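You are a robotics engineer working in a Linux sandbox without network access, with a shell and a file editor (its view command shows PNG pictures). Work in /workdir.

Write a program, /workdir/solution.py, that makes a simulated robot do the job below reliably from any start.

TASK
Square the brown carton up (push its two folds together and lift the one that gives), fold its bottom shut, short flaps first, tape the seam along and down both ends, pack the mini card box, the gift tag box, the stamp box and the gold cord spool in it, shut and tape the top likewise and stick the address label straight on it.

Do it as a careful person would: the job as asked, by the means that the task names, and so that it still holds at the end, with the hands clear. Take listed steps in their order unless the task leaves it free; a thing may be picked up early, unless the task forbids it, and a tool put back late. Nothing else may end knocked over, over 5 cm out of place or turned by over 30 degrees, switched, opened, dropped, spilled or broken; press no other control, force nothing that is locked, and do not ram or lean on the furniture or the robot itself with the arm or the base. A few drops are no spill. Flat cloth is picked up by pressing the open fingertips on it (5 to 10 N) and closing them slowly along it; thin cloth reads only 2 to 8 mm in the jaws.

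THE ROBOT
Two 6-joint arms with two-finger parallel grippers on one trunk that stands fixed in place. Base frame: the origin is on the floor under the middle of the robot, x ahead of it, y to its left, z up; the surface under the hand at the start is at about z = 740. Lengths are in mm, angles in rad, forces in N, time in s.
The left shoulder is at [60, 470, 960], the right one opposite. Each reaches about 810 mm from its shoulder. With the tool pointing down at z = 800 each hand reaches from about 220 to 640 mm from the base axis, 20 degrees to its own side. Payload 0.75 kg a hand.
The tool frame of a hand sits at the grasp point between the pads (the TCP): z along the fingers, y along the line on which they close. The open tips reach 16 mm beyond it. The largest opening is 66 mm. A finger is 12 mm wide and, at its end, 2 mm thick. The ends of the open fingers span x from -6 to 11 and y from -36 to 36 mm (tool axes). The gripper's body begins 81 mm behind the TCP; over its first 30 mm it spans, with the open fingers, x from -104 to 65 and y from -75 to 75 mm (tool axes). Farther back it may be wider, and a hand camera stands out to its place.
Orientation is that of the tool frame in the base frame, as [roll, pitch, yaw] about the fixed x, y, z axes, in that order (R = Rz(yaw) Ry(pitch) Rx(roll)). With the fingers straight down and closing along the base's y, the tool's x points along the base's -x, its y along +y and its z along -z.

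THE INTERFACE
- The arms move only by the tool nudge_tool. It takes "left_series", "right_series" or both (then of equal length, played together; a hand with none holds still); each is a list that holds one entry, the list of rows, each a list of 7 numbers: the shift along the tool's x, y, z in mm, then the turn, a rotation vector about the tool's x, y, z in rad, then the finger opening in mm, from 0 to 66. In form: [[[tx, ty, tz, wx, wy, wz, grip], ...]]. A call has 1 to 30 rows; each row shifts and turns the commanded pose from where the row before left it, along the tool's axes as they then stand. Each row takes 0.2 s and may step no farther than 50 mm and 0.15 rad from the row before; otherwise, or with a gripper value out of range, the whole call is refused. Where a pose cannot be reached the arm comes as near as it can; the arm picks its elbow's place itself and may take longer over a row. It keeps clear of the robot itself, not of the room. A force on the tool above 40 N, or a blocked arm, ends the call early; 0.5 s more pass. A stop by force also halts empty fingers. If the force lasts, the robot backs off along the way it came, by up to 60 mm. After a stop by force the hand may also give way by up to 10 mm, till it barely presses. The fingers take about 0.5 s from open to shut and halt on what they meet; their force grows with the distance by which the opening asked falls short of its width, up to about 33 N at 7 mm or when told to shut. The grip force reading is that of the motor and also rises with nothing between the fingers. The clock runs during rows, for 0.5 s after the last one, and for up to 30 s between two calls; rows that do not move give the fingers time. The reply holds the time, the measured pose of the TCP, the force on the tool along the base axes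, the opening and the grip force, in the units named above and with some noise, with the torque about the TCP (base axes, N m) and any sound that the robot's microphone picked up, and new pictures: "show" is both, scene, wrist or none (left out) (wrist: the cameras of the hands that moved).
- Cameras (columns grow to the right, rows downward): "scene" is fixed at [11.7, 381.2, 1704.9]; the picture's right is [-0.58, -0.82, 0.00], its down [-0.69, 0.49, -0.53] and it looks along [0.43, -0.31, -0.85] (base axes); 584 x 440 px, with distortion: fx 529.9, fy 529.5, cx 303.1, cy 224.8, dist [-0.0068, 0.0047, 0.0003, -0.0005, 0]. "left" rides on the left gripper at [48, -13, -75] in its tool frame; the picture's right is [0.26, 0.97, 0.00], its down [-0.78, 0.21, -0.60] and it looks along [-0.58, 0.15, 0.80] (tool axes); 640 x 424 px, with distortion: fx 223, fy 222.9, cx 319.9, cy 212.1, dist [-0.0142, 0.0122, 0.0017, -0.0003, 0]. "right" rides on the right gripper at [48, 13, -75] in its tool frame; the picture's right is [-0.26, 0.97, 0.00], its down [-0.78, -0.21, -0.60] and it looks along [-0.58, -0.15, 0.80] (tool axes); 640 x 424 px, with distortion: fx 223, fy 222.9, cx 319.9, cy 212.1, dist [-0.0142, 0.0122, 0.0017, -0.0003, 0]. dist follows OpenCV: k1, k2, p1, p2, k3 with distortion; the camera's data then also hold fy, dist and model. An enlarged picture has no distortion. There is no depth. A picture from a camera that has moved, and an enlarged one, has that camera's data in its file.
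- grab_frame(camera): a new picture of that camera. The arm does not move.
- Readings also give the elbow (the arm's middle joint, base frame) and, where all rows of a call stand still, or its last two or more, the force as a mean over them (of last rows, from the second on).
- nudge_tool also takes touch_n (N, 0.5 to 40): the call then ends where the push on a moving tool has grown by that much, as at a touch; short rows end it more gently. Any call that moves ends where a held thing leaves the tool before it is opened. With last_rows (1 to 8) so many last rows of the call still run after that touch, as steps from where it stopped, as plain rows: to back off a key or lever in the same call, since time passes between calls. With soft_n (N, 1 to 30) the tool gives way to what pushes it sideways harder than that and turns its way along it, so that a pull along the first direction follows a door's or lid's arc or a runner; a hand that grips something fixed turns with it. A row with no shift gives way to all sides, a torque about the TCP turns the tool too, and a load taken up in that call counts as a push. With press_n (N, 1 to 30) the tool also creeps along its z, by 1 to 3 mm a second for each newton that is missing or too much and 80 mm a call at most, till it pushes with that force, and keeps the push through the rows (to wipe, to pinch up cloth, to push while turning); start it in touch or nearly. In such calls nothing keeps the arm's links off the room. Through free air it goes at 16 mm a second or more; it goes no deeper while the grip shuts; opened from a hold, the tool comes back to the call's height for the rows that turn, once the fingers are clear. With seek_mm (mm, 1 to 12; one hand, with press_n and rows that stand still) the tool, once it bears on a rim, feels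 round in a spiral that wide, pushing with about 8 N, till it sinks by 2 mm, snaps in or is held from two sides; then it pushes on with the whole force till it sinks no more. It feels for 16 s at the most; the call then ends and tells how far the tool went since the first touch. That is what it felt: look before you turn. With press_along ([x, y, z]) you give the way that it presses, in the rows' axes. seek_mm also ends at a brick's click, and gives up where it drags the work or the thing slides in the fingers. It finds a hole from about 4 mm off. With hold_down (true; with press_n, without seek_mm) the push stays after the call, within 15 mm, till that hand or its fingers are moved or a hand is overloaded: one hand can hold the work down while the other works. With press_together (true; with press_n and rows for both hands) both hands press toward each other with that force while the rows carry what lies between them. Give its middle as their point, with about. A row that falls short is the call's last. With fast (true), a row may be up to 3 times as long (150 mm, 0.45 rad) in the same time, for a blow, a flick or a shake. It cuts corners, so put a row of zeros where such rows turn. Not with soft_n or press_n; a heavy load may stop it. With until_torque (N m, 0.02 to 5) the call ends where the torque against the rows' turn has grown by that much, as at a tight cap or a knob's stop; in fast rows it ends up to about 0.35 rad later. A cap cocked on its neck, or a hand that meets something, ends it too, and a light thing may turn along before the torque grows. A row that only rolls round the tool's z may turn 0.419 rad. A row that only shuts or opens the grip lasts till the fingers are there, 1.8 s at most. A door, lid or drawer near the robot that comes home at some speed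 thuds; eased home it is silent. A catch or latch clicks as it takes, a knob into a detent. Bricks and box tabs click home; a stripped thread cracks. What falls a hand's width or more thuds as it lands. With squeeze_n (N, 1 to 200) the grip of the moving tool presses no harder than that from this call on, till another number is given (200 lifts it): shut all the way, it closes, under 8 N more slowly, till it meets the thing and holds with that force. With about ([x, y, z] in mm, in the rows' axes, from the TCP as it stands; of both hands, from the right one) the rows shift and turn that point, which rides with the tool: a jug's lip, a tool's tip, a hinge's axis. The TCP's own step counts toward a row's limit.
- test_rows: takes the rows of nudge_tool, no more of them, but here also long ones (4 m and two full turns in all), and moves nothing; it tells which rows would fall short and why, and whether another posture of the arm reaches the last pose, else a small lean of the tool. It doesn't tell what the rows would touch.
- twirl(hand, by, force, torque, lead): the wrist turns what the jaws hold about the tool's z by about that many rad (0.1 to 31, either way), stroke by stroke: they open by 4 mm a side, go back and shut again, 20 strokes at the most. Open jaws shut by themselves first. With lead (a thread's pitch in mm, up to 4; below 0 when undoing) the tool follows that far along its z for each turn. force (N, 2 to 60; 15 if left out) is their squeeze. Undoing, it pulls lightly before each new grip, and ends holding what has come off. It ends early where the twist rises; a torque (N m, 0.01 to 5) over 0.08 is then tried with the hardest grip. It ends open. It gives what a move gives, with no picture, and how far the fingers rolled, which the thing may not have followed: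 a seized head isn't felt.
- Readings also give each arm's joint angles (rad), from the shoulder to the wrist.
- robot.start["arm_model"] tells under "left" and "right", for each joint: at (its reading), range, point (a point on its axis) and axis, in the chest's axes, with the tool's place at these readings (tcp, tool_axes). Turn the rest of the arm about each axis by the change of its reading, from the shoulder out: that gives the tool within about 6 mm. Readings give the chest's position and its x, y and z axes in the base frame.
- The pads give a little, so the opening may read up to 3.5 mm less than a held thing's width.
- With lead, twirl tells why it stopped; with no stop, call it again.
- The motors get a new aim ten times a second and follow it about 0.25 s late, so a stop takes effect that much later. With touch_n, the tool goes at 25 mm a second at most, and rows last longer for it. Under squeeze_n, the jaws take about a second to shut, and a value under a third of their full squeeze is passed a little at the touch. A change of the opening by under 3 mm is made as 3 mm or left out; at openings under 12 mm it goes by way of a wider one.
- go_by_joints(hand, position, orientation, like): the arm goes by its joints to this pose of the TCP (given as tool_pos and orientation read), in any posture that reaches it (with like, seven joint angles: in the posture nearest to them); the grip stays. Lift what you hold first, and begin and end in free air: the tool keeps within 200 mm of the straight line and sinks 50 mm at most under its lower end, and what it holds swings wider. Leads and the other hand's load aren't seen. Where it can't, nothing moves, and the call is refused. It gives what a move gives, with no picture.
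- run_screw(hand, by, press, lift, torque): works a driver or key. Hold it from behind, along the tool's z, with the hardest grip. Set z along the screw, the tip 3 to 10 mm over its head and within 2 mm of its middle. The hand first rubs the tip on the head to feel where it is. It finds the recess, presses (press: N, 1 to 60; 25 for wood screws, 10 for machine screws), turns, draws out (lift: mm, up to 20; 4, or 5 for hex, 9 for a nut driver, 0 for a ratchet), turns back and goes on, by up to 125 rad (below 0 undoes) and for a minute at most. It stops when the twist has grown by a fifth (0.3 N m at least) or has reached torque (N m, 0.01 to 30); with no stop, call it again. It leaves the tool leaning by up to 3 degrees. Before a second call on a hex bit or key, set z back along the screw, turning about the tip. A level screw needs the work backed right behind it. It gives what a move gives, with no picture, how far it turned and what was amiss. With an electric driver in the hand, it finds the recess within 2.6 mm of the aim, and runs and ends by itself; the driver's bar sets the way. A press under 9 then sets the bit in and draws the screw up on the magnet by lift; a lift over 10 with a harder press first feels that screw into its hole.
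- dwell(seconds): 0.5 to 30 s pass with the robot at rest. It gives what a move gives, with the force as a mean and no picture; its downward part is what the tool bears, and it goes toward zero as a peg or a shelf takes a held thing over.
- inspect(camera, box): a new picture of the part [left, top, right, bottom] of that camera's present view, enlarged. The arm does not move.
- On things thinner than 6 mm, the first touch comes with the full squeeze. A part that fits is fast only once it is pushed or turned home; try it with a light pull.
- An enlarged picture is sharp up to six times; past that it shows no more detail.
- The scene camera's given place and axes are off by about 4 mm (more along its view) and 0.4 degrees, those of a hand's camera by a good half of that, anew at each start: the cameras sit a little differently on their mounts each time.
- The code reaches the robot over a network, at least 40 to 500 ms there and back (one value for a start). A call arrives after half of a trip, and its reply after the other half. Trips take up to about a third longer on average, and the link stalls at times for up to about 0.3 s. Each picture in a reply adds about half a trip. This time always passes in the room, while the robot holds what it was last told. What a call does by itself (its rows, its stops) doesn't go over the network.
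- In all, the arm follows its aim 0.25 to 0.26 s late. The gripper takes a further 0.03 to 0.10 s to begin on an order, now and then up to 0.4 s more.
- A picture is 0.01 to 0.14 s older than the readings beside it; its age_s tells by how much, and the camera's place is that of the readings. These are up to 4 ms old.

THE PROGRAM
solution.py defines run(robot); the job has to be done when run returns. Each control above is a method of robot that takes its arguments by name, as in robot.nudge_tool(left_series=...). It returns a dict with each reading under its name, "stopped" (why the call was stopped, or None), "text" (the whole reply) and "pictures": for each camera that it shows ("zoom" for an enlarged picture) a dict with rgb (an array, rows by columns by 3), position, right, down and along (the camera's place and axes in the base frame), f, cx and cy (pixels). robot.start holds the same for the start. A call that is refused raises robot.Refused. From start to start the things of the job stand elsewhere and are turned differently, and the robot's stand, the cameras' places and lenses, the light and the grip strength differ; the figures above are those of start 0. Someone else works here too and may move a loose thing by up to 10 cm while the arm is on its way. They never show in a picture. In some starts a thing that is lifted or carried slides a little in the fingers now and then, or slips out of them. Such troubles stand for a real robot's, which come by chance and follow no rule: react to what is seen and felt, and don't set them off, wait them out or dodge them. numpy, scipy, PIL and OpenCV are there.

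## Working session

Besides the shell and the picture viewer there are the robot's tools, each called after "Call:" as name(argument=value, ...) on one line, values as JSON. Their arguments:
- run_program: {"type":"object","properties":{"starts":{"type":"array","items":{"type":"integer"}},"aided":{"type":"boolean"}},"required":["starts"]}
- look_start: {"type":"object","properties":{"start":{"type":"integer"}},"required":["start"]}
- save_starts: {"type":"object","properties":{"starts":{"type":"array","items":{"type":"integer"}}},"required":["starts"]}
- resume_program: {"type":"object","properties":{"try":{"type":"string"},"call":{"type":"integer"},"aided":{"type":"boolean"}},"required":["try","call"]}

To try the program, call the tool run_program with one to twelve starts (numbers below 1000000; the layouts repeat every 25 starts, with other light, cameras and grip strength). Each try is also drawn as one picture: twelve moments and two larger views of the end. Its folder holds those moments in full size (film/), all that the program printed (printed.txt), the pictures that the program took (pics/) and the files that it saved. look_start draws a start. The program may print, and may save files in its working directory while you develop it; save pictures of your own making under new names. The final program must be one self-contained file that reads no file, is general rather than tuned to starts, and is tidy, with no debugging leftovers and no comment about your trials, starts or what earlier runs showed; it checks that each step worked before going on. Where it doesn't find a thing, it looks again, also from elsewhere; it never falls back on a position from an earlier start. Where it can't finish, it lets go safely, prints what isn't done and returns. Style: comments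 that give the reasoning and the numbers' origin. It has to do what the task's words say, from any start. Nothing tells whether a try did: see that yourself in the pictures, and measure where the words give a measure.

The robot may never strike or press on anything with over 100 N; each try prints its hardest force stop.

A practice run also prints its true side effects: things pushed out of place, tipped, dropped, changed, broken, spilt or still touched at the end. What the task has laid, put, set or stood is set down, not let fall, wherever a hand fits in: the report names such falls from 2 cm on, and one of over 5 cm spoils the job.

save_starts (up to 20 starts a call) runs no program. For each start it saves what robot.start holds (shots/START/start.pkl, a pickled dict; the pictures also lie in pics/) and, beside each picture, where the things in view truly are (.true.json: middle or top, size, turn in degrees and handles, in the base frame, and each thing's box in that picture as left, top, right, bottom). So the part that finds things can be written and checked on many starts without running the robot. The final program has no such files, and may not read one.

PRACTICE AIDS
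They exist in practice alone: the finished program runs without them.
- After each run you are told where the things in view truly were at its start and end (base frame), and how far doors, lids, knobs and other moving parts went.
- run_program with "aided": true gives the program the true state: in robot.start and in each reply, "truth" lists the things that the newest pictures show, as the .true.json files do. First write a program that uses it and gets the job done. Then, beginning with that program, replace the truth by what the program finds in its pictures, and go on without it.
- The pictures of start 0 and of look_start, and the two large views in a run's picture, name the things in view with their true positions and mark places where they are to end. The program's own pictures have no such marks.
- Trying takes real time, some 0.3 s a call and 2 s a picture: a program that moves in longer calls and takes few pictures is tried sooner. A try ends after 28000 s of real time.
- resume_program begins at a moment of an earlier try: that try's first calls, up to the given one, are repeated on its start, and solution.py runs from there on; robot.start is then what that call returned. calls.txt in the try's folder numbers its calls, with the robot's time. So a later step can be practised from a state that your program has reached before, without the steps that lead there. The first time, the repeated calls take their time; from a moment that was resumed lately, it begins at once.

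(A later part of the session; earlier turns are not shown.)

```bash
cd /workdir; cat b.sh ls.sh lq.sh; ls runs | tail -20; ls runs/094* | head -80
```

```text
python3 build.py a_geom.py b_kin.py c_rig.py d_cal.py e_plan.py f_things.py g_see.py h_job.py x_dev.py x_truth.py x_exp.py x_main.py
# ls.sh RUN : short summary of each try of a run
for d in runs/$1_start*; do echo "#### $d"; python3 - $d/log.txt <<'PY'
import sys,re
L=open(sys.argv[1]).read().split('\n'); o=[]; errs=[]; 
for l in L:
    l=re.sub(r' +',' ',l); l=re.sub(r'F1\[[^]]*\]|up\[0 0 57\] ','',l)
    if l.startswith('=='): o.append(' '+l[3:].strip().replace('fold_short ','').replace(' True','').replace(' False','').replace('pack ','')[:15]+';')
    elif l.startswith(('Trouble','The ','Not done',' seek','Traceback')) or 'stopped in' in l and 'call' in l or 'out of reach' in l and 'call' in l or 'refused' in l: o.append('\n  !'+l[:150]+'\n')
    elif l.startswith('carton'):
        m=re.search(r'err (\d+)',l)
        if m: errs.append(int(m[1]))
        if m and int(m[1])>17: o.append('\n  ?'+l[:170]+'\n')
    elif l.startswith((' label at',' floor',' room')) or re.match(r' tape [-T.]{21}',l): o.append(l[:70])
    elif 'heard' in l and re.search('thud|click|crack|snap, rip|rip, snap',l): o.append(l.replace('[call ','[').replace(' heard:',''))
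    elif re.match(r' (pick|plan|pack|label|square|short|slide) ',l):
        m=re.search(r' (\d+\.\d\d) ',l)
        if m and 5<float(m[1])<12 and not l.startswith((' plan [1]',' plan [3]',' short')): o.append(' $'+l[:m.end()])
print(''.join(o).replace('\n\n','\n')); print('carton err median',sorted(errs)[len(errs)//2] if errs else None)
PY
done
# lq.sh run_start [from call] [to call] [width]
d=$(ls -d runs/$(echo $1 | sed 's/_/_start/')); awk -v a=${2:-0} -v b=${3:-9999} '/^== /{n=$2} n>=a && n<=b' $d/log.txt | grep -v 'pick \|  plan \|^  *#\|slide\|swing\| short \|^ *fit \|held gun\|^stopped\|  lay (\|     tape ' | awk '/unmoved/ && $3+0>0.55 && /carton/ {next} {print}' | sed 's/  */ /g; s/F1\[[^]]*\]//; s/up\[[^]]*\]//; s/\[call \([0-9]*\)\] heard:/\1/; s/ axis \[[^]]*\]//; s/^carton //' | cut -c1-${4:-130} | awk '/^ [0-9]+ |^== /{printf "%s;", $0; next} {print}'
084_start45
085_start45
086_start45
087_start45
088_start108
088_start110
089_start101
089_start102
089_start104
089_start108
090_start101
091_start108
092_start101
093_start108
094_start102
094_start103
094_start104
094_start106
094_start120
094_start124
runs/094_start102:
calls.txt
ck_000.pkl
ck_061.pkl
ck_094.pkl
ck_108.pkl
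ck_138.pkl
ck_159.pkl
ck_180.pkl
ck_217.pkl
ck_311.pkl
ck_325.pkl
ck_339.pkl
ck_370.pkl
ck_399.pkl
ck_426.pkl
ck_455.pkl
ck_484.pkl
ck_505.pkl
ck_523.pkl
ck_558.pkl
ck_648.pkl
ck_661.pkl
ck_679.pkl
film.png
log.txt
printed.txt
see_034.pkl
see_039.pkl
see_044.pkl
see_048.pkl
see_052.pkl
see_056.pkl
see_061.pkl
see_064.pkl
see_073.pkl
see_076.pkl
see_094.pkl
see_097.pkl
see_108.pkl
see_111.pkl
see_122.pkl
see_125.pkl
see_138.pkl
see_141.pkl
see_159.pkl
see_162.pkl
see_180.pkl
see_183.pkl
see_194.pkl
see_197.pkl
see_208.pkl
see_217.pkl
see_221.pkl
see_224.pkl
see_233.pkl
see_237.pkl
see_252.pkl
see_256.pkl
see_267.pkl
see_279.pkl
see_289.pkl
see_311.pkl
see_314.pkl
see_325.pkl
see_328.pkl
see_339.pkl
see_342.pkl
see_353.pkl
see_357.pkl
see_370.pkl
see_374.pkl
see_376.pkl
see_392.pkl
see_399.pkl
see_403.pkl
see_405.pkl
see_419.pkl
see_426.pkl
see_430.pkl
```

```bash
cd /workdir; cp -r src src_094; sed -n 1,420p src/h_job.py
```

```text
# ---------------------------------------------------------------------------
# The job.
# ---------------------------------------------------------------------------
TRIES = 5                       # of each step
HOLD_DOWN = 20.0                # N on the carton, so that the push on one flap (5 to 6 N, 195 mm up) neither slides nor tips it
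SPRING_BACK = 0.585             # a flap that is let go keeps this share of the angle at which it was held
CREASED = SPRING_BACK * 90      # degrees to which a flap springs back from shut
CARRY = 15.0                    # mm by which the empty carton is lifted when it is moved; dragged, the open tube would shear
EMPTY = 12.0                    # the jaws hold neither the gun's handle (21 mm) nor any of the goods if they are nearer than this
GUN_MASS, GUN_ON_NOSE = 0.45, 0.25      # kg that the hand bears, in the air and while the gun's nose rests on the table
TAPING_PLACE = (420, -10), -35  # the carton's middle and bearing (degrees) at which the right arm can take the gun all round it
PUSH_REACH = 62.0               # mm from a flap's fold to the fingertips that push it
# Opening the carton: skew, distance of the fingertip from the fold that stays down, and elevation of the fingers
# (degrees, mm, degrees). The walls spring back by a third, so they are pushed on to 138 degrees.
SWEEP = np.array([[0, 148, 55], [10, 147, 53], [20, 146, 50], [35, 143, 44], [50, 140, 38], [65, 138, 33], [80, 138, 30],
                  [92, 136, 30], [104, 134, 30], [116, 132, 30], [127, 130, 30], [138, 128, 30]], float)


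def flap_torque(wall, degrees):
    """N mm that a flap's fold takes when it is slowly bent by this much from its rest."""
    return (42.0, 58.0)[wall % 2] * np.sign(degrees) * min(abs(degrees), 100) ** 0.5


def pinning(C, R, y=-128.5, z=BOARD + 1.5):
    """The shut fingertips on the near edge of the flat carton, whose floor frame is C."""
    return tip_pose(at(C, [22, y, z]), R)


def lifting(C, choice, pressed=False):
    """Tool poses that take the lower finger of the open hand under the right fold, and on through the sweep."""
    place, steep, bearing, side = choice
    poses = []
    for skew, r, elevation in SWEEP:
        elevation = (elevation + steep * max(0, 1 - skew / 50)) * DEG
        z = C[:3, :3] @ (np.cos(elevation) * level(np.pi - bearing * DEG) - np.sin(elevation) * Z)
        r = r if pressed else max(r, 166 - skew / 8)
        point = [LONG / 2, place, 0 if pressed else 3] + ry(-skew * DEG) @ [r, 0, -BOARD * np.sin(skew * DEG)]
        poses.append(tip_pose(at(C, point), axes(z, y=side * Z)) @ pose([0, side * OPEN / 2, 0]))
    return poses


def pinching(frame, pitch, slant, side):
    """Tool pose for the label in this frame: the pads dip toward its free end, and the fingers come in at a slant (degrees)."""
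    return frame @ turn_about(PINCH, pitch * DEG * Y) @ tip_pose(PINCH, axes(level(slant * DEG), y=side * Z))


def label_place(S, slant):
    """The label's frame on the right long flap, along the seam; it points the way that has the hand come from the right."""
    return S @ pose([0, -LABEL[1] / 2, 0], rz(np.pi * (slant < 0))) @ pose(-LABEL[0] / 2 * X)


def laying(S, pitch, slant, side):
    """Tool poses that bring the label's free end down and then go round it. They end 16 mm up, with the label curving
    down to the flap in an arc, and 4 mm of slack."""
    p, free = pitch * DEG, LABEL[0] - PINCH[0]
    flat = free - 16 * (p - np.sin(p)) / (1 - np.cos(p)) - 4
    arc = np.linspace([free, p + 0.75 * DROOP * np.cos(p)], [np.hypot(flat, 16), np.arctan2(16, flat)], 4)
    return [pinching(label_place(S, slant) @ pose([free - r * np.cos(a), 0, r * np.sin(a) + up]), pitch, slant, side)
            for (r, a), up in zip([arc[0], *arc], (30, 0, 0, 0, 0))]


def dabbing(L, R, spots):
    return [tip_pose(at(L, [*spot, 0]), R) for spot in spots]


# What a hand holds: the hand's arm, the thing's name, its frames on the way up from its place, and the jaws' opening there.
Held = namedtuple("Held", "arm name way opening")


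class Job:
    def __init__(self, robot):
        self.rig = Rig(robot)
        self.carton = self.last_seen = None     # the carton as it should be now, and as it was at the last look
        self.places = {}                        # frames of the other things
        self.things = {"table": [box(HERE, [-300, -1500, TABLE - 200], [1500, 1500, TABLE])],
                       "stand": [box(HERE, [-300, -640, 0], [186, 640, 844])] + [box(pose(y * Y), [0, -98, 0], [158, 98, 945]) for y in (-470, 470)]}
        self.goods = list(GOODS)                # those that are not packed yet
        self.held = self.grip = None            # grip is the tool's pose in the held thing's frame
        self.label_plan, self.label_laid, self.done = None, False, False

    # -- Getting about ------------------------------------------------------

    def scene(self, carton=None, without=(), more=(), other=None, stubs=()):
        """What an arm has to keep clear of; other is (hand, pose or None) for the other arm."""
        carton = carton or self.carton
        boxes = [b for name, some in self.things.items() if name not in without for b in some] + list(more)
        if carton is not None and "carton" not in without:
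            boxes += carton.boxes(stubs)
        if other is not None:
            arm = self.rig.arms[other[0]]
            other = arm_balls(arm, arm.aim_q if other[1] is None else arm.solve(other[1]))
        return Obstacles(boxes, other)

    def pick(self, hand, options, path, scenes, what, width=0.0):
        cost, choice = choose(self.rig.arms[hand], options, path, scenes, width)
        if choice is None:
            raise Trouble("the %s hand has no room to %s" % (hand, what))
        NOTE("pick", what, hand, cost, choice)
        if cost > 3: WHY(self.rig.arms[hand], path(choice), scenes, width)
        return choice

    def travel(self, rest=0, **poses):
        """Bring the hands to these poses by free ways: both at once, unless they would meet."""
        rig = self.rig
        goals = {h: rig.arms[h].solve(T) for h, T in poses.items()}
        if len(goals) == 2:
            joints = rig.rows_of(rest, **{h: route(rig.arms[h], q, self.scene()) for h, q in goals.items()})
            (a, radii_a, _), (b, radii_b, _) = (arm_balls(rig.arms[h], joints[h]) for h in HANDS)
            apart = np.array([(cdist(p, q) - radii_a[:, None] - radii_b).min() for p, q in zip(a, b)])
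            if apart.min() > min(40, apart[0] - 1, apart[-1] - 1):
                return self.ran(rig.play(joints))
        for h, q in goals.items():
            way = route(rig.arms[h], q, self.scene(other=(opposite(h), None)))
            self.ran(rig.play(rig.rows_of(rest, **{h: way})))

    def ran(self, through):
        if not through:
            raise Trouble("an arm met something that it should not have")

    def move(self, **how):
        self.ran(self.rig.move(**how))

    def approach(self, **poses):
        """Travel to just behind these poses, make sure that the carton is still there, then go in along the fingers."""
        self.travel(rest=1, **{h: T @ pose(-55 * Z) for h, T in poses.items()})
        self.confirm()
        self.move(speed=100, rest=1, **poses)

    def withdraw(self, **distances):
        """Draw the hands back along their fingers."""
        arms = [self.rig.arms[h] for h in distances]
        self.move(speed=80, **{arm.name: shifted(arm.aim, within_reach(arm, arm.aim, -distances[arm.name] * arm.aim[:3, 2])) for arm in arms})

    def spots(self, wanted, cartons):
        """Costs and places near the wanted one, best first: cartons(place), the states on the way there, are to keep
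        clear of the other things."""
        others = self.scene(without=("table", "stand", "carton"))
        places = [(wanted[0] + x, wanted[1] + y) for x in (-20, 0, 20) for y in range(-60, 81, 10)]
        return sorted((np.linalg.norm(np.subtract(place, wanted) / [25, 40])
                       + max(0.0, 22 - min(others.distance(c.outline()).min() for c in cartons(place))) / 3, place) for place in places)

    # -- Looking ------------------------------------------------------------

    def vantage(self, hand, target, bearing, elevation=46, distance=410):
        """Tool pose whose camera sees the target from about this bearing and elevation (degrees), beside the fingers."""
        arm = self.rig.arms[hand]

        def viewing(choice):
            b, e, roll = np.array(choice) * DEG
            return [gaze(arm, target + distance * (np.cos(e) * level(b) + np.sin(e) * Z), target, -17 * DEG, roll)]

        options = [((b / 25) ** 2 + (e / 12) ** 2 + (roll / 50) ** 2, (bearing + b, elevation + e, roll))
                   for b in range(-40, 41, 10) for e in (-10, 0, 10) for roll in range(-60, 61, 20)]
        return viewing(self.pick(hand, options, viewing, self.scene(), "look", OPEN))[0]

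    def look_from(self, **poses):
        """Travel to these poses and open the fingers, which then hide less."""
        self.travel(**poses)
        self.rig.fingers(rows=3, **dict.fromkeys(poses, OPEN))

    def sights(self, cameras, points, around=0.0):
        """Pictures that show these points and the table around them."""
        points = np.vstack([points + around * level(a) for a in np.arange(4) * np.pi / 2])
        return [Sight(self.rig.look(name, points), self.rig.arms.values()) for name in cameras]

    def screens(self, *without):
        """What may hide a thing from a camera."""
        boxes = [b for name in self.places if name not in without + ("tray",) for b in self.things.get(name, [])]
        return boxes + (self.carton.boxes() if self.carton and "carton" not in without else [])

    def corners(self, *names):
        return box_corners([b for name in names for b in placed(self.places[name], THINGS[name].bulk)])

    def locate(self, hand, names, reaches=(30, 150, 320, 320)):
        """Look for things where they were last seen; then ever farther around, and from other sides."""
        names = list(names)
        for reach, bearing in zip(reaches, (165, 165, 115, 215)):
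            points = self.corners(*names)
            self.look_from(**{hand: self.vantage(hand, points.mean(0), bearing * self.rig.arms[hand].chain.side, 62, min(300 + reach, 480))})
            sights = self.sights((hand, "scene"), points, reach - 20)
            for name in list(names):
                T, thing = self.places[name], THINGS[name]
                T = find(sights, thing, pose([*T[:2, 3], TABLE + thing.height], rz(heading(T[:3, 0]))), self.screens(*names), reach)
                if T is not None:
                    self.places[name], self.things[name] = T, placed(T, thing.bulk)
                    names.remove(name)
            if not names:
                return
        raise Trouble("the cameras do not find the " + " or the ".join(names))

    def unmoved(self, name, sights):
        """The exact frame of a thing that a hand is about to touch. Someone may have moved it since the last look."""
        thing, T = (self.carton.thing(), pose(self.carton.T[:3, 3])) if name == "carton" else (THINGS[name], self.places[name])
        F, share, _ = match(sights, thing._replace(turns=(-12, 0, 12)), T, self.screens(name), 110, 12.0 if name == "carton" else 6.0)
        NOTE("unmoved", name, share, np.round(F[:3, 3] - T[:3, 3]), gap(F, T)[1] / DEG)
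        if share < GONE or gap(F, T) @ np.array([1, 80]) > 15:
            raise Trouble("the %s has moved" % name)
        return F

    def confirm(self):
        self.unmoved("carton", self.sights(HANDS, self.carton.outline()))

    def seek_carton(self, reach=140):
        """Search for the carton in what the cameras show now. Tells whether it was found."""
        sights = self.sights(CAMERAS, self.carton.outline(), reach)
        likely = list(dict.fromkeys([self.carton, self.last_seen or self.carton]))
        for guesses in (likely, likely + [mishap for carton in likely for mishap in carton.mishaps()]):
            carton, _, share = search_carton(sights, guesses, self.screens("carton"), reach)
            NOTE("seek", share)
            if share > FOUND + 0.08 * (guesses is likely):
                self.carton = self.last_seen = carton
                return True
        return False

    def see_carton(self, right=-112):
        """The free hands go up and out to their sides and look at the carton from there. Returns what they see."""
        hands = [h for h in HANDS if not (self.held and self.held.arm.name == h)]
        for round_ in (0, 0, 35, -25):
            target = self.carton.middle() + 35 * self.carton.T[:3, 2]
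            self.look_from(**{h: self.vantage(h, target, 112 + round_ if h == "left" else right - round_) for h in hands})
            sights = self.sights(CAMERAS, self.carton.outline())
            carton, _, share = fit_carton(sights, self.carton, self.screens("carton"))
            NOTE("fit", _, share)
            if share > FOUND:
                self.carton = self.last_seen = carton
                return sights
            self.seek_carton()
        raise Trouble("the cameras do not find the carton")

    def survey(self):
        """Calibrate, and find everything: the flat carton in the middle, and the supplies on each arm's side of it."""
        rig, self.places = self.rig, {}
        leaflet, views, tracks = calibrate(rig)
        self.things["leaflet"] = [leaflet]
        self.carton = lying_carton(pose([450, 50, TABLE], rz(-np.pi / 2)), FLAT)
        for bearing, elevation, distance, reach in ((125, 55, 500, 200), (155, 45, 380, 20), (90, 50, 400, 20)):
            self.look_from(**{h: self.vantage(h, self.carton.middle(), bearing * arm.chain.side, elevation, distance) for h, arm in rig.arms.items()})
            sights = self.sights(CAMERAS, self.carton.outline(), reach)
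            carton, _, share = search_carton(sights, [self.carton], [], reach)
            if share < FOUND:
                raise Trouble("the cameras do not find the carton")
            self.carton = lying_carton(carton.floor(), FLAT)
            tracks = np.vstack([tracks, carton_tracks(sights, self.carton) + [len(tracks), len(views), 0, 0, 0, 0]])
            views += [sight.view for sight in sights]
        adjust(rig, views, tracks)
        for hand, names in (("left", ["tray"]), ("right", ["tape gun", "label feeder"])):
            self.places.update(dict.fromkeys(names, pose([470, 340 * rig.arms[hand].chain.side, TABLE])))
            self.locate(hand, names, [300] * 4)
        self.places.update(dict.fromkeys(GOODS, self.places["tray"]))
        self.locate("left", GOODS, (140, 220, 320, 320))
        # What stands behind the feeder and the gun is no part of the job; the hands just stay high there.
        corner = [self.corners("label feeder")[:, 0].max() + 15, self.corners("tape gun")[:, 1].min() - 15, TABLE]
        self.things["rest"] = [box(pose(corner), [0, 0, 0], [400, -400, 110])]
        self.see_carton()

    # -- Squaring -----------------------------------------------------------

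    def plan_square(self, C):
        """Cost, rotation of the left hand and choice for the right one, for opening the carton at this place."""
        rig = self.rig
        scenes = [self.scene(lying_carton(C, max(FLAT, skew * DEG))) for skew in SWEEP[:, 0]]
        cost, R = choose(rig.left, stances(C[:3, :3] @ [0, 1, -1], 30, closing=Z, step=5), lambda R: [pinning(C, R, -141, 0)] + [pinning(C, R)] * (len(scenes) - 1), scenes, 0.0)
        if R is None:
            return np.inf, None, None
        # Lifted farther from the held edge than this, the carton would tip over that edge.
        options = [((place + 105) / 25 + (steep / 20) ** 2 + (bearing / 40) ** 2, (place, steep, bearing, side))
                   for place in (-105, -92, -80) for steep in (0, 7, 14, 20) for bearing in range(-30, 51, 10) for side in (1, -1)]
        holder = arm_balls(rig.left, rig.left.solve(pinning(C, R)), 0.0)
        more, choice = choose(rig.right, options, lambda c: lifting(C, c), [scene.beside(holder) for scene in scenes], OPEN)
        return cost + more, R, choice

    def make_room(self):
        """Slide the flat carton to where the left hand can come at its near edge and the right one under its fold."""
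        rig, C = self.rig, self.carton.floor()
        outline, hand = at(inv(C), self.carton.outline()), hand_balls(OPEN, -1)
        fingers = at(lifting(HERE, (-105, 7, 0, 1))[0], hand[:, :3])
        tray, gun = (Obstacles(self.things[name]) for name in ("tray", "tape gun"))
        opened = Obstacles(lying_carton(HERE, SWEEP[-1, 0] * DEG).boxes())
        goods = box_corners([b for name in GOODS for b in self.things[name]])

        def rate(F):
            # Opened beyond square, the left wall leans out over the goods; beside the gun a finger has to fit in.
            room = np.array([[thing.distance(at(blend(C, F, s), outline)).min() for thing in (tray, gun)] for s in (0, 0.3, 0.6, 1)])
            spare = np.r_[room[-1], opened.distance(at(inv(F), goods)).min(), (gun.distance(at(F, fingers)) - hand[:, 3]).min()]
            x, y, bearing = F[0, 3], F[1, 3], heading(F[:3, 0]) / DEG
            off = np.r_[(x - 485) / 35, (bearing + 86) / 25, max(0, y + x / 2 - bearing - 490) / 25, np.maximum([20, 25, 15, 20] - spare, 0) / 9]
            return off @ off + np.maximum(np.minimum(room[0], 12) - room, 0).sum() + (F is not C) * (0.7 + gap(F, C) @ np.array([0.003, 0.5]))

        places = [C] + [pose([x, C[1, 3] + y, TABLE], rz(a * DEG)) for x in range(440, 516, 15) for y in range(-64, 65, 8) for a in range(-102, -73, 4)]
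        best, goal = np.inf, C
        for rough, F in sorted(((rate(F), F) for F in places), key=lambda pair: pair[0])[:40]:
            cost = rough + self.plan_square(F)[0] if rough + 0.8 < best else np.inf
            if cost < best:
                best, goal = cost, F
        NOTE("room", np.round(C[:2, 3]), heading(C[:3, 0]) / DEG, rate(C), "->", np.round(goal[:2, 3]), heading(goal[:3, 0]) / DEG, rate(goal), best)
        if goal is C:
            return
        frames = [blend(C, goal, s) for s in np.linspace(0, 1, 4)]
        cartons = [lying_carton(F, self.carton.skew) for F in frames]
        scenes = [self.scene(c) for c in cartons]

        def touching(hand, R, up=0.0):
            return [tip_pose(at(F, [-50 if hand == "left" else 170, -65, 3 * BOARD + up]), R) for F in frames]

        _, choices = choose_both(rig.arms, {h: (gripping(Z), lambda R, h=h: touching(h, R, 3)) for h in HANDS}, scenes, 0.0)
        if choices is None:
            raise Trouble("the hands have no room to slide the carton")
        NOTE("slide", _, *choices.items())
        rig.left.grip = rig.right.grip = 0
        self.approach(**{h: touching(h, R, 10)[0] for h, R in choices.items()})
        paths = {h: [rig.arms[h].pressing(T, -8 * Z + 2.5 * k * unit(poses[-1][:3, 3] - poses[0][:3, 3] + 1e-3)) for T, k in zip(poses, (0, 1, 1, 1))]
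                 for h, R in choices.items() for poses in [touching(h, R)]}
        self.move(speed=40, rest=1, **{h: p[0] for h, p in paths.items()})
        self.move(speed=60, rest=1, **{h: p[1:] for h, p in paths.items()})
        self.carton = cartons[-1]
        self.move(speed=80, **{h: touching(h, R, 50)[-1] for h, R in choices.items()})
        self.see_carton()

    def square_up(self):
        """Push the right fold toward the left one and up. The left hand holds the lower layer, which else lifts along."""
        if self.carton.skew < 8 * DEG:
            self.make_room()
        rig, C = self.rig, self.carton.floor()
        way = C[:3, :3]
        cost, R, choice = self.plan_square(C)
        if choice is None:
            raise Trouble("the hands have no room to open the carton")
        NOTE("square", cost, R, choice)
        arc = lifting(C, choice, pressed=True)

        def outside(out, heights):
            return {"left": pinning(C, R, -123 - out, heights[0]), "right": shifted(arc[0], way @ [1.2 * out, 0, heights[1]])}

        def reached(out, heights, speed):
            self.move(speed=speed, rest=2, **outside(out, heights))
            return heights + np.array([arm.now[2, 3] - arm.aim[2, 3] for arm in rig.arms.values()])

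        rig.left.grip, rig.right.grip = 0, OPEN
        self.travel(rest=1, **outside(24, (55, 75)))
        self.confirm()
        # The lowest flap juts out 4 mm from under the others, and the fold stands 5 mm off the table. A pad that
        # touches the table sticks, so the tips feel where it is, and then skim in: one over that ledge, one under the fold.
        reached(19, (12, 10), 80)
        floor = reached(19, (-6, -3), 25)
        skim = floor + (4.5, 2.5)
        reached(19, skim, 20)
        aimed = 2 * skim - reached(14, skim, 20)
        NOTE("floor", floor, aimed - skim)
        self.move(left=outside(0, aimed)["left"], speed=20, rest=1)
        self.move(left=rig.left.pressing(outside(0, floor + BOARD)["left"], -13 * Z), speed=20, rest=1)
        NOTE("down", at(inv(C), at(rig.left.now, TIP * Z)) - floor[0] * Z)
        self.move(right=outside(0, aimed)["right"], speed=25, rest=1)
        NOTE("under", at(inv(C), at(rig.right.now, [0, -choice[3] * OPEN / 2, TIP])) - floor[1] * Z, rig.right.force)
        self.move(right=arc[1:3], speed=40, rest=1)
        self.move(right=arc[3:], speed=80, rest=20)
        self.move(right=arc[-2:4:-1], speed=100)
        self.carton = lying_carton(C, 90 * DEG)
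        here = rig.left.now
        self.move(left=shifted(here, way @ [0, -2, 6]), right=arc[5] @ pose(-30 * Z), speed=60, rest=2)
        self.move(left=[shifted(here, way @ d) for d in ([0, -22, 12], [0, -40, 60])], speed=60)
        self.see_carton()

    # -- Turning the carton -------------------------------------------------

    def facing(self, pair, *cartons):
        """Which of the two walls of a pair each hand works on: the one that looks toward its shoulder."""
        toward = sum(c.wall(pair)[:3, 0] @ Y for c in cartons or [self.carton])
        return {"left": pair + 2 * (toward < 0), "right": pair + 2 * (toward >= 0)}

    def roll(self):
        """Lay the carton that stands with its shut end up on its far side, so that the open end looks toward the robot.

        Only the pads have friction, so each open hand straddles an edge and presses one pad's end on a wall, near the
        corner that is to rise. That makes a free pivot: the lifted carton tips by its own weight, till it hangs beyond
        the angle at which its lowest edge passes under the pivot. That edge is set down, and the carton rolled over it.
        """
        rig, carton = self.rig, self.carton
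        up, rising = -Z, -np.sign(carton.T[0, 1]) * Y
        corners = at(inv(carton.T), box_corners(carton.boxes()))
        edge = corners[np.argmin(corners @ (up + rising))]
        pivot = rising * (SHORT / 2 - 17) + up * 26
        hang = 64 * DEG
        axis, spin = np.cross(rising, up), wrap(2 * heading(carton.T[:3, 0]) - np.pi) / -2

        def lying(place):
            return [carton.but(T=pose([*place, 0], rz(spin) @ carton.T[:3, :3] @ rot(axis * np.pi / 2))).on_table()]

        last, = lying(self.spots((505, -10), lying)[0][1])
        landing = [last.but(T=last.T @ turn_about(edge, axis * (a - np.pi / 2))) for a in np.linspace(hang - 6 * DEG, np.pi / 2, 4)]
        hanging = at(landing[0].T, pivot) - 0.3 * (at(last.T, pivot) - at(landing[0].T, pivot))
        cartons = [carton]
        for s in np.linspace(0, 1, 7)[1:]:
            R = rz(s * s * spin) @ carton.T[:3, :3] @ rot(axis * s * hang)
            way = (1 - s * s) * at(carton.T, pivot) + s * s * hanging
            cartons.append(carton.but(T=pose(way - R @ pivot, R)).on_table(14 * (s > 0.6)))
        cartons += landing
        walls, scenes = self.facing(0, *cartons), [self.scene(c) for c in cartons]
        turns = [np.arctan2(c.T[2, :3] @ rising, c.T[2, :3] @ up) for c in cartons]

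        def holding(hand, choice, off=0.0):
            round_, tilt, slant, side = choice
            poses = []
            for c, turn in zip(cartons, turns):
                n = c.wall(walls[hand])[:3, 0]
                point = at(c.T, pivot)
                point = point + n * (n @ (c.wall(walls[hand])[:3, 3] - point) + BOARD / 2 + off)
                free = c.T[:3, :3] @ rot(-axis * (round_ * DEG + turn - np.clip(1.2 * (turn - 22 * DEG), 0, 50 * DEG))) @ up
                across = np.sin(tilt * DEG) * free - np.cos(tilt * DEG) * n
                z = rot(across * slant * DEG) @ (-np.cos(tilt * DEG) * free - np.sin(tilt * DEG) * n)
                poses.append(tip_pose(point + across * OPEN / 2, axes(z, y=side * across)))
            return poses

        options = [(((a - 25) / 60) ** 2 + (slant / 25) ** 2 + abs(tilt - 42) / 20, (a, tilt, slant, side))
                   for a in range(-15, 66, 10) for tilt in (42, 50) for slant in (-30, -15, 0, 15, 30) for side in (1, -1)]
        choices = {h: self.pick(h, options, lambda c: holding(h, c, 3), scenes, "take hold of the carton", OPEN) for h in HANDS}
        rig.left.grip = rig.right.grip = OPEN
        self.approach(**{h: holding(h, c, 8)[0] for h, c in choices.items()})
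        rig.settle(*HANDS, tries=1)
        paths = {h: [rig.arms[h].pressing(T, -7 * c.wall(walls[h])[:3, 0], [0, -choice[-1] * OPEN / 2, TIP])
```

```bash
cd /workdir; cat src/a_geom.py src/c_rig.py
```

```text
import copy
from collections import Counter, namedtuple
from itertools import product

import cv2
import numpy as np
from scipy import ndimage
from scipy.optimize import least_squares
from scipy.spatial.distance import cdist
from scipy.spatial.transform import Rotation

# ---------------------------------------------------------------------------
# Geometry. A pose is a 4 x 4 matrix in the base frame; lengths are in mm.
# ---------------------------------------------------------------------------
X, Y, Z = np.eye(3)
HERE = np.eye(4)
DEG = np.pi / 180
HANDS = ("left", "right")
CAMERAS = HANDS + ("scene",)


class Trouble(Exception):
    """A step that could not be done."""


def opposite(hand):
    return HANDS[hand == "left"]


def unit(v):
    v = np.asarray(v, float)
    return v / np.linalg.norm(v)


def rot(v):
    """Matrix of a rotation vector."""
    return cv2.Rodrigues(np.asarray(v, float).reshape(3, 1))[0]


def rotvec(R):
    return Rotation.from_matrix(R).as_rotvec()


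def pose(p=(0, 0, 0), R=None):
    T = np.eye(4)
    T[:3, 3] = p
    if R is not None:
        T[:3, :3] = R
    return T


def inv(T):
    return pose(-T[:3, :3].T @ T[:3, 3], T[:3, :3].T)


def at(T, P):
    """Points given in the frame T, in the frame that T is given in."""
    return np.asarray(P, float) @ T[:3, :3].T + T[:3, 3]


def shifted(T, d):
    return pose(d) @ T


def turn_about(point, v):
    R = rot(v)
    return pose(np.asarray(point, float) - R @ point, R)


def axes(z, x=None, y=None):
    """Rotation with this z axis and with x (or y) as near as can be to the given way."""
    z = unit(z)
    if x is not None:
        x = unit(np.asarray(x, float) - z * (z @ x))
        return np.column_stack([x, np.cross(z, x), z])
    y = unit(np.asarray(y, float) - z * (z @ y))
    return np.column_stack([np.cross(y, z), y, z])


def blend(A, B, s):
    R = A[:3, :3] @ rot(s * rotvec(A[:3, :3].T @ B[:3, :3]))
    return pose(A[:3, 3] + s * (B[:3, 3] - A[:3, 3]), R)


def gap(A, B):
    """Distance and angle between two poses."""
    return np.linalg.norm(A[:3, 3] - B[:3, 3]), np.linalg.norm(rotvec(A[:3, :3].T @ B[:3, :3]))


def wrap(a):
    return (a + np.pi) % (2 * np.pi) - np.pi


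def heading(v):
    return np.arctan2(v[1], v[0])


def level(angle):
    return np.array([np.cos(angle), np.sin(angle), 0.0])


def rx(a):
    c, s = np.cos(a), np.sin(a)
    return np.array([[1, 0, 0], [0, c, -s], [0, s, c]])


def ry(a):
    c, s = np.cos(a), np.sin(a)
    return np.array([[c, 0, s], [0, 1, 0], [-s, 0, c]])


def rz(a):
    c, s = np.cos(a), np.sin(a)
    return np.array([[c, -s, 0], [s, c, 0], [0, 0, 1]])


# ---------------------------------------------------------------------------
# Pictures and motion.
# ---------------------------------------------------------------------------
TABLE = 740.0
ROW_S = 0.2
OPEN = 66.0
JOINT_SPEED = 1.2       # rad/s in straight moves; a nearly straight wrist would else whip round
# The soft joints yield to torque (rad per N m) and trail their command by their friction (rad).
JOINT_GIVE = np.array([0.13, 0.13, 0.12, 0.9, 0.7, 2.0]) * DEG
JOINT_YIELD = np.array([0.75, 0.28, 0.25, 0.9, 0.7, 2.5]) * DEG
JOINT_DRAG = np.array([0.27, 0.6, 0.48, 0.12, 0.13, 0.28]) * DEG


def camera_pose(picture):
    u, _, vt = np.linalg.svd(np.column_stack([picture["right"], picture["down"], picture["along"]]))
    return pose(picture["position"], u @ vt)


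class View:
    """A picture without distortion, the pose of its camera (x right, y down, z along) and its arm's joint readings."""

    def __init__(self, picture, T, name, read_q=None):
        self.T, self.name, self.read_q = T, name, read_q
        self.f, self.centre = float(picture["f"]), np.array([picture["cx"], picture["cy"]]) - 0.5   # counted from pixel middles
        self.rgb = np.ascontiguousarray(picture["rgb"])
        if picture.get("dist") is not None:
            K = np.array([[self.f, 0, self.centre[0]], [0, picture["fy"], self.centre[1]], [0, 0, 1]])
            even = K.copy()
            even[1, 1] = self.f
            maps = cv2.initUndistortRectifyMap(K, np.array(picture["dist"], float), None, even, self.rgb.shape[1::-1], cv2.CV_32FC1)
            self.rgb = cv2.remap(self.rgb, *maps, cv2.INTER_CUBIC, borderMode=cv2.BORDER_REPLICATE)
        self.size = np.array(self.rgb.shape[1::-1])

    @property
    def eye(self):
        return self.T[:3, 3]

    def project(self, P):
        Q = (np.asarray(P, float) - self.eye) @ self.T[:3, :3]
        return self.f * Q[..., :2] / np.maximum(Q[..., 2:], 1.0) + self.centre

    def rays(self, uv):
        xy = (np.asarray(uv, float) - self.centre) / self.f
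        d = np.concatenate([xy, np.ones_like(xy[..., :1])], -1) @ self.T[:3, :3].T
        return d / np.linalg.norm(d, axis=-1, keepdims=True)

    def hit(self, uv, height):
        """Where the rays of these pixels cross a level plane."""
        d = self.rays(uv)
        return self.eye + d * ((height - self.eye[2]) / np.minimum(d[..., 2:], -1e-3))

    def holds(self, uv, margin=2):
        return ((uv >= margin) & (uv <= self.size - 1 - margin)).all(-1)


def sample(image, uv):
    """Values of an image at pixel places of any array shape."""
    flat = np.clip(uv, -9, 9999).astype(np.float32).reshape(-1, 2)
    n = len(flat)
    grid = np.concatenate([flat, np.zeros((512 - n % 512, 2), np.float32)]).reshape(-1, 512, 2)
    values = cv2.remap(image, grid, None, cv2.INTER_LINEAR)
    return values.reshape(-1, *image.shape[2:])[:n].reshape(uv.shape[:-1] + image.shape[2:])


class Arm:
    """What is known of one arm. `aim` is where the tool should truly be, `command` what the robot holds."""

    def __init__(self, name, start):
        self.name = name
        self.stated = Chain(start["arm_model"][name], np.array(start["chest position"]))
        self.chain = copy.copy(self.stated)     # with the shoulder where it truly is
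        self.offset = np.zeros(6)       # true minus read joint angles, from the calibration
        self.mount = np.eye(4)          # the camera's true pose in its stated pose
        self.load = None                # mass (kg) and middle (tool frame) of what the hand holds
        self.carried = None             # balls that cover it
        self.grip = OPEN
        self.read(start)
        self.resume()

    def read(self, reply):
        key = self.name + "_"
        self.read_pose = pose(reply[key + "tool_pos"], Rotation.from_euler("xyz", reply[key + "orientation"]).as_matrix())
        self.read_q = self.chain.angles(reply[key + "joint angles"])
        self.force = np.array(reply[key + "ft_force"])
        self.width = reply[key + "gripper_width"]

    def resume(self):
        """Go on from where the arm stands, as the robot does after a stop."""
        self.aim_q = self.q
        self.command = self.read_pose
        self.drag = np.zeros(6)
        self.bias = np.zeros(6)

    @property
    def q(self):
        return self.read_q + self.offset

    @property
    def now(self):
        return self.chain.forward(self.q)

    @property
    def aim(self):
        return self.chain.forward(self.aim_q)

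    @property
    def flipped(self):
        """Whether the wrist is bent backward."""
        return self.aim_q[4] < 0

    def solve(self, T):
        """Angles for a tool pose, with the wrist bent the way that it is now."""
        return self.chain.inverse(T, flip=self.flipped)

    def order(self, q):
        """The pose to command so that the joints truly come to q, in spite of sag and friction."""
        self.drag = np.clip(self.drag + 4 * (q - self.aim_q), -JOINT_DRAG, JOINT_DRAG)
        self.bias = self.bias * np.exp(-np.abs(q - self.aim_q).max())
        self.aim_q = q
        own = self.chain.weight(q)
        sag = JOINT_GIVE * own + JOINT_YIELD * (self.chain.weight(q, self.load) - own)
        return self.stated.forward(q - self.offset - sag + self.drag + self.bias)

    def pressing(self, T, force, point=(0, 0, 16)):
        """The aim that leaves the tool at T while this point of it pushes with the force (N, base frame)."""
        q = self.solve(T)
        torque = self.chain.jacobian(q).T @ np.r_[force, np.cross(T[:3, :3] @ point, force)] / 1000
        return self.chain.forward(q + JOINT_YIELD * torque)

    def row(self, q):
        step = inv(self.command) @ self.order(q)
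        shift, turn = step[:3, 3], rotvec(step[:3, :3])
        cut = min(1.0, 49.0 / (np.linalg.norm(shift) + 1e-9), 0.147 / (np.linalg.norm(turn) + 1e-9))
        shift, turn = np.round(shift * cut, 1), np.round(turn * cut, 3)
        self.command = self.command @ pose(shift, rot(turn))
        return shift.tolist() + turn.tolist() + [float(self.grip)]


class Rig:
    """The robot, moved and seen in true coordinates."""

    def __init__(self, robot):
        self.robot = robot
        self.arms = {h: Arm(h, robot.start) for h in HANDS}
        self.left, self.right = self.arms["left"], self.arms["right"]
        self.lenses = {c: {k: v for k, v in p.items() if k != "rgb"} | {"size": p["rgb"].shape[1::-1]}
                       for c, p in robot.start["pictures"].items()}
        self.scene_pose = camera_pose(self.lenses["scene"])
        self.heard = ""
        for h, arm in self.arms.items():
            arm.camera = inv(arm.read_pose) @ camera_pose(self.lenses[h])

    def call(self, control, **arguments):
        try:
            reply = getattr(self.robot, control)(**arguments)
        except self.robot.Refused as refusal:
            raise Trouble("the robot refused: %s" % refusal)
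        for h, arm in self.arms.items():
            if h + "_tool_pos" in reply:
                arm.read(reply)
        self.heard += " ".join(line for line in reply["text"].split("\n") if "heard:" in line)
        return reply

    def camera(self, name):
        if name == "scene":
            return self.scene_pose
        arm = self.arms[name]
        return arm.now @ arm.camera @ arm.mount

    def look(self, name, points=None, margin=1.15):
        """A picture; with points, enlarged (6 times at most) so that it just shows them."""
        T, lens = self.camera(name), self.lenses[name]
        origin = T, name, self.arms[name].read_q if name in HANDS else None
        if points is not None:
            Q = at(inv(T), points).reshape(-1, 3)
            uv = lens["f"] * Q[:, :2] / np.maximum(Q[:, 2:], 1.0) + [lens["cx"], lens["cy"]]
            size = np.array(lens["size"], float)
            low, high = np.clip(uv.min(0), 0, size), np.clip(uv.max(0), 0, size)
            half = size / 2 * np.clip(((high - low) / size).max() * margin, 1 / 6, 1)
            if half[0] < 0.45 * size[0]:
                middle = np.clip((low + high) / 2, half, size - half)
                box = np.round(np.r_[middle - half, middle + half]).astype(int).tolist()
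                return View(self.call("inspect", camera=name, box=box)["pictures"]["zoom"], *origin)
        return View(self.call("grab_frame", camera=name)["pictures"][name], *origin)

    def play(self, joints, **options):
        """Run the arms through these true joint angles, one row each. Tells whether all rows ran."""
        count = len(next(iter(joints.values())))
        for first in range(0, count, 30):
            series = {h + "_series": [[self.arms[h].row(q) for q in qs[first:first + 30]]] for h, qs in joints.items()}
            reply = self.call("nudge_tool", **series, **options)
            if reply["stopped"] or "out of reach" in reply["text"]:
                print("stopped:", reply["stopped"] or "out of reach")
                self.anchor()
                return False
        return True

    def move(self, speed=150.0, spin=0.6, rest=0, squeeze=None, **paths):
        """Straight moves through the given poses; both hands pass their poses at the same moments."""
        paths = {h: [self.arms[h].aim] + (list(p) if isinstance(p, list) else [p]) for h, p in paths.items()}
        legs = max(len(p) for p in paths.values())
        paths = {h: p + p[-1:] * (legs - len(p)) for h, p in paths.items()}
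        steps = np.array([[(*gap(a, b), np.abs(wrap(self.arms[h].solve(a) - self.arms[h].solve(b))).max()) for a, b in zip(p, p[1:])]
                          for h, p in paths.items()]).max(0)
        clock = np.r_[0, np.cumsum(np.maximum((steps / [speed, spin, JOINT_SPEED]).max(1), 1e-3))]
        # Every corner of a long leg gets a row of its own; short legs are run through.
        marks = [0.0]
        for a, b in zip(clock, clock[1:]):
            if b - marks[-1] > 0.6 * ROW_S or b == clock[-1]:
                marks += np.linspace(marks[-1], b, int(np.ceil((b - marks[-1]) / ROW_S - 0.05)) + 1 or 2)[1:].tolist() or [b]
        joints = {}
        for h, path in paths.items():
            chain, q, joints[h] = self.arms[h].chain, self.arms[h].aim_q, []
            for t in marks[1:] + marks[-1:] * rest:
                k = min(np.searchsorted(clock, t - 1e-9) - 1, legs - 2)
                q = chain.inverse(blend(path[k], path[k + 1], (t - clock[k]) / (clock[k + 1] - clock[k])), q)
                joints[h].append(q)
        return self.play(joints, **({} if squeeze is None else {"squeeze_n": squeeze}))

    def rows_of(self, rest=0, pace=0.45, **ways):
        """Postures, one a row, that take the arms through these true joint angles and end together."""
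        joints = {}
        for h, way in ways.items():
            arm, joints[h] = self.arms[h], []
            for a, b in zip([arm.aim_q] + way, way):
                poses = [arm.chain.forward(k) for k in np.linspace(a, b, 9)]
                far, turn = np.array([gap(*pair) for pair in zip(poses, poses[1:])]).max(0) * 8
                count = max(np.abs(b - a).max() / (2 * pace * ROW_S), far / (100 * pace), turn / (0.3 * pace))
                joints[h] += list(np.linspace(a, b, int(count) + 3)[1:])
        count = max(len(qs) for qs in joints.values()) + 1 + rest
        return {h: qs + qs[-1:] * (count - len(qs)) for h, qs in joints.items()}

    def jump(self, hand, q):
        """Let the robot plan the way to these true joint angles; this may change the wrist posture."""
        arm = self.arms[hand]
        arm.bias = np.zeros(6)
        T = arm.order(q)
        try:
            reply = self.call("go_by_joints", hand=hand, position=T[:3, 3].tolist(), like=arm.chain.reading(q - arm.offset),
                              orientation=Rotation.from_matrix(T[:3, :3]).as_euler("xyz").tolist())
        except Trouble as refusal:
            reply = {"stopped": str(refusal)}
        if reply["stopped"]:
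            print("stopped:", reply["stopped"])
            arm.resume()
            return False
        arm.command = T
        arm.aim_q = arm.chain.inverse(arm.aim, arm.q)
        return True

    def anchor(self, rise=0.0):
        """Rows count from the commanded pose, which the readings do not tell and a stop changes. A move to a given pose fixes it."""
        for arm in self.arms.values():
            arm.resume()
        for h, arm in self.arms.items():
            self.jump(h, arm.q - [0, rise, 0, 0, 0, 0])

    def settle(self, *hands, tolerance=1.2, tries=3):
        """In free air, trim the commands till the tools stand at their aims."""
        for _ in range(tries):
            late = [self.arms[h] for h in hands if gap(self.arms[h].now, self.arms[h].aim) @ np.array([1, 100]) > tolerance + 0.5]
            if not late:
                return
            for arm in late:
                error = arm.aim_q - arm.q
                error[np.abs(error) < 0.0012] = 0
                arm.bias = arm.bias + 0.8 * error
                arm.drag = np.where(error == 0, arm.drag, np.sign(error) * JOINT_DRAG)
            self.play({arm.name: [arm.aim_q] * 3 for arm in late})

    def fingers(self, squeeze=None, rows=4, **widths):
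        for h, width in widths.items():
            self.arms[h].grip = width
        self.play({h: [self.arms[h].aim_q] * rows for h in widths}, **({} if squeeze is None else {"squeeze_n": squeeze}))
```

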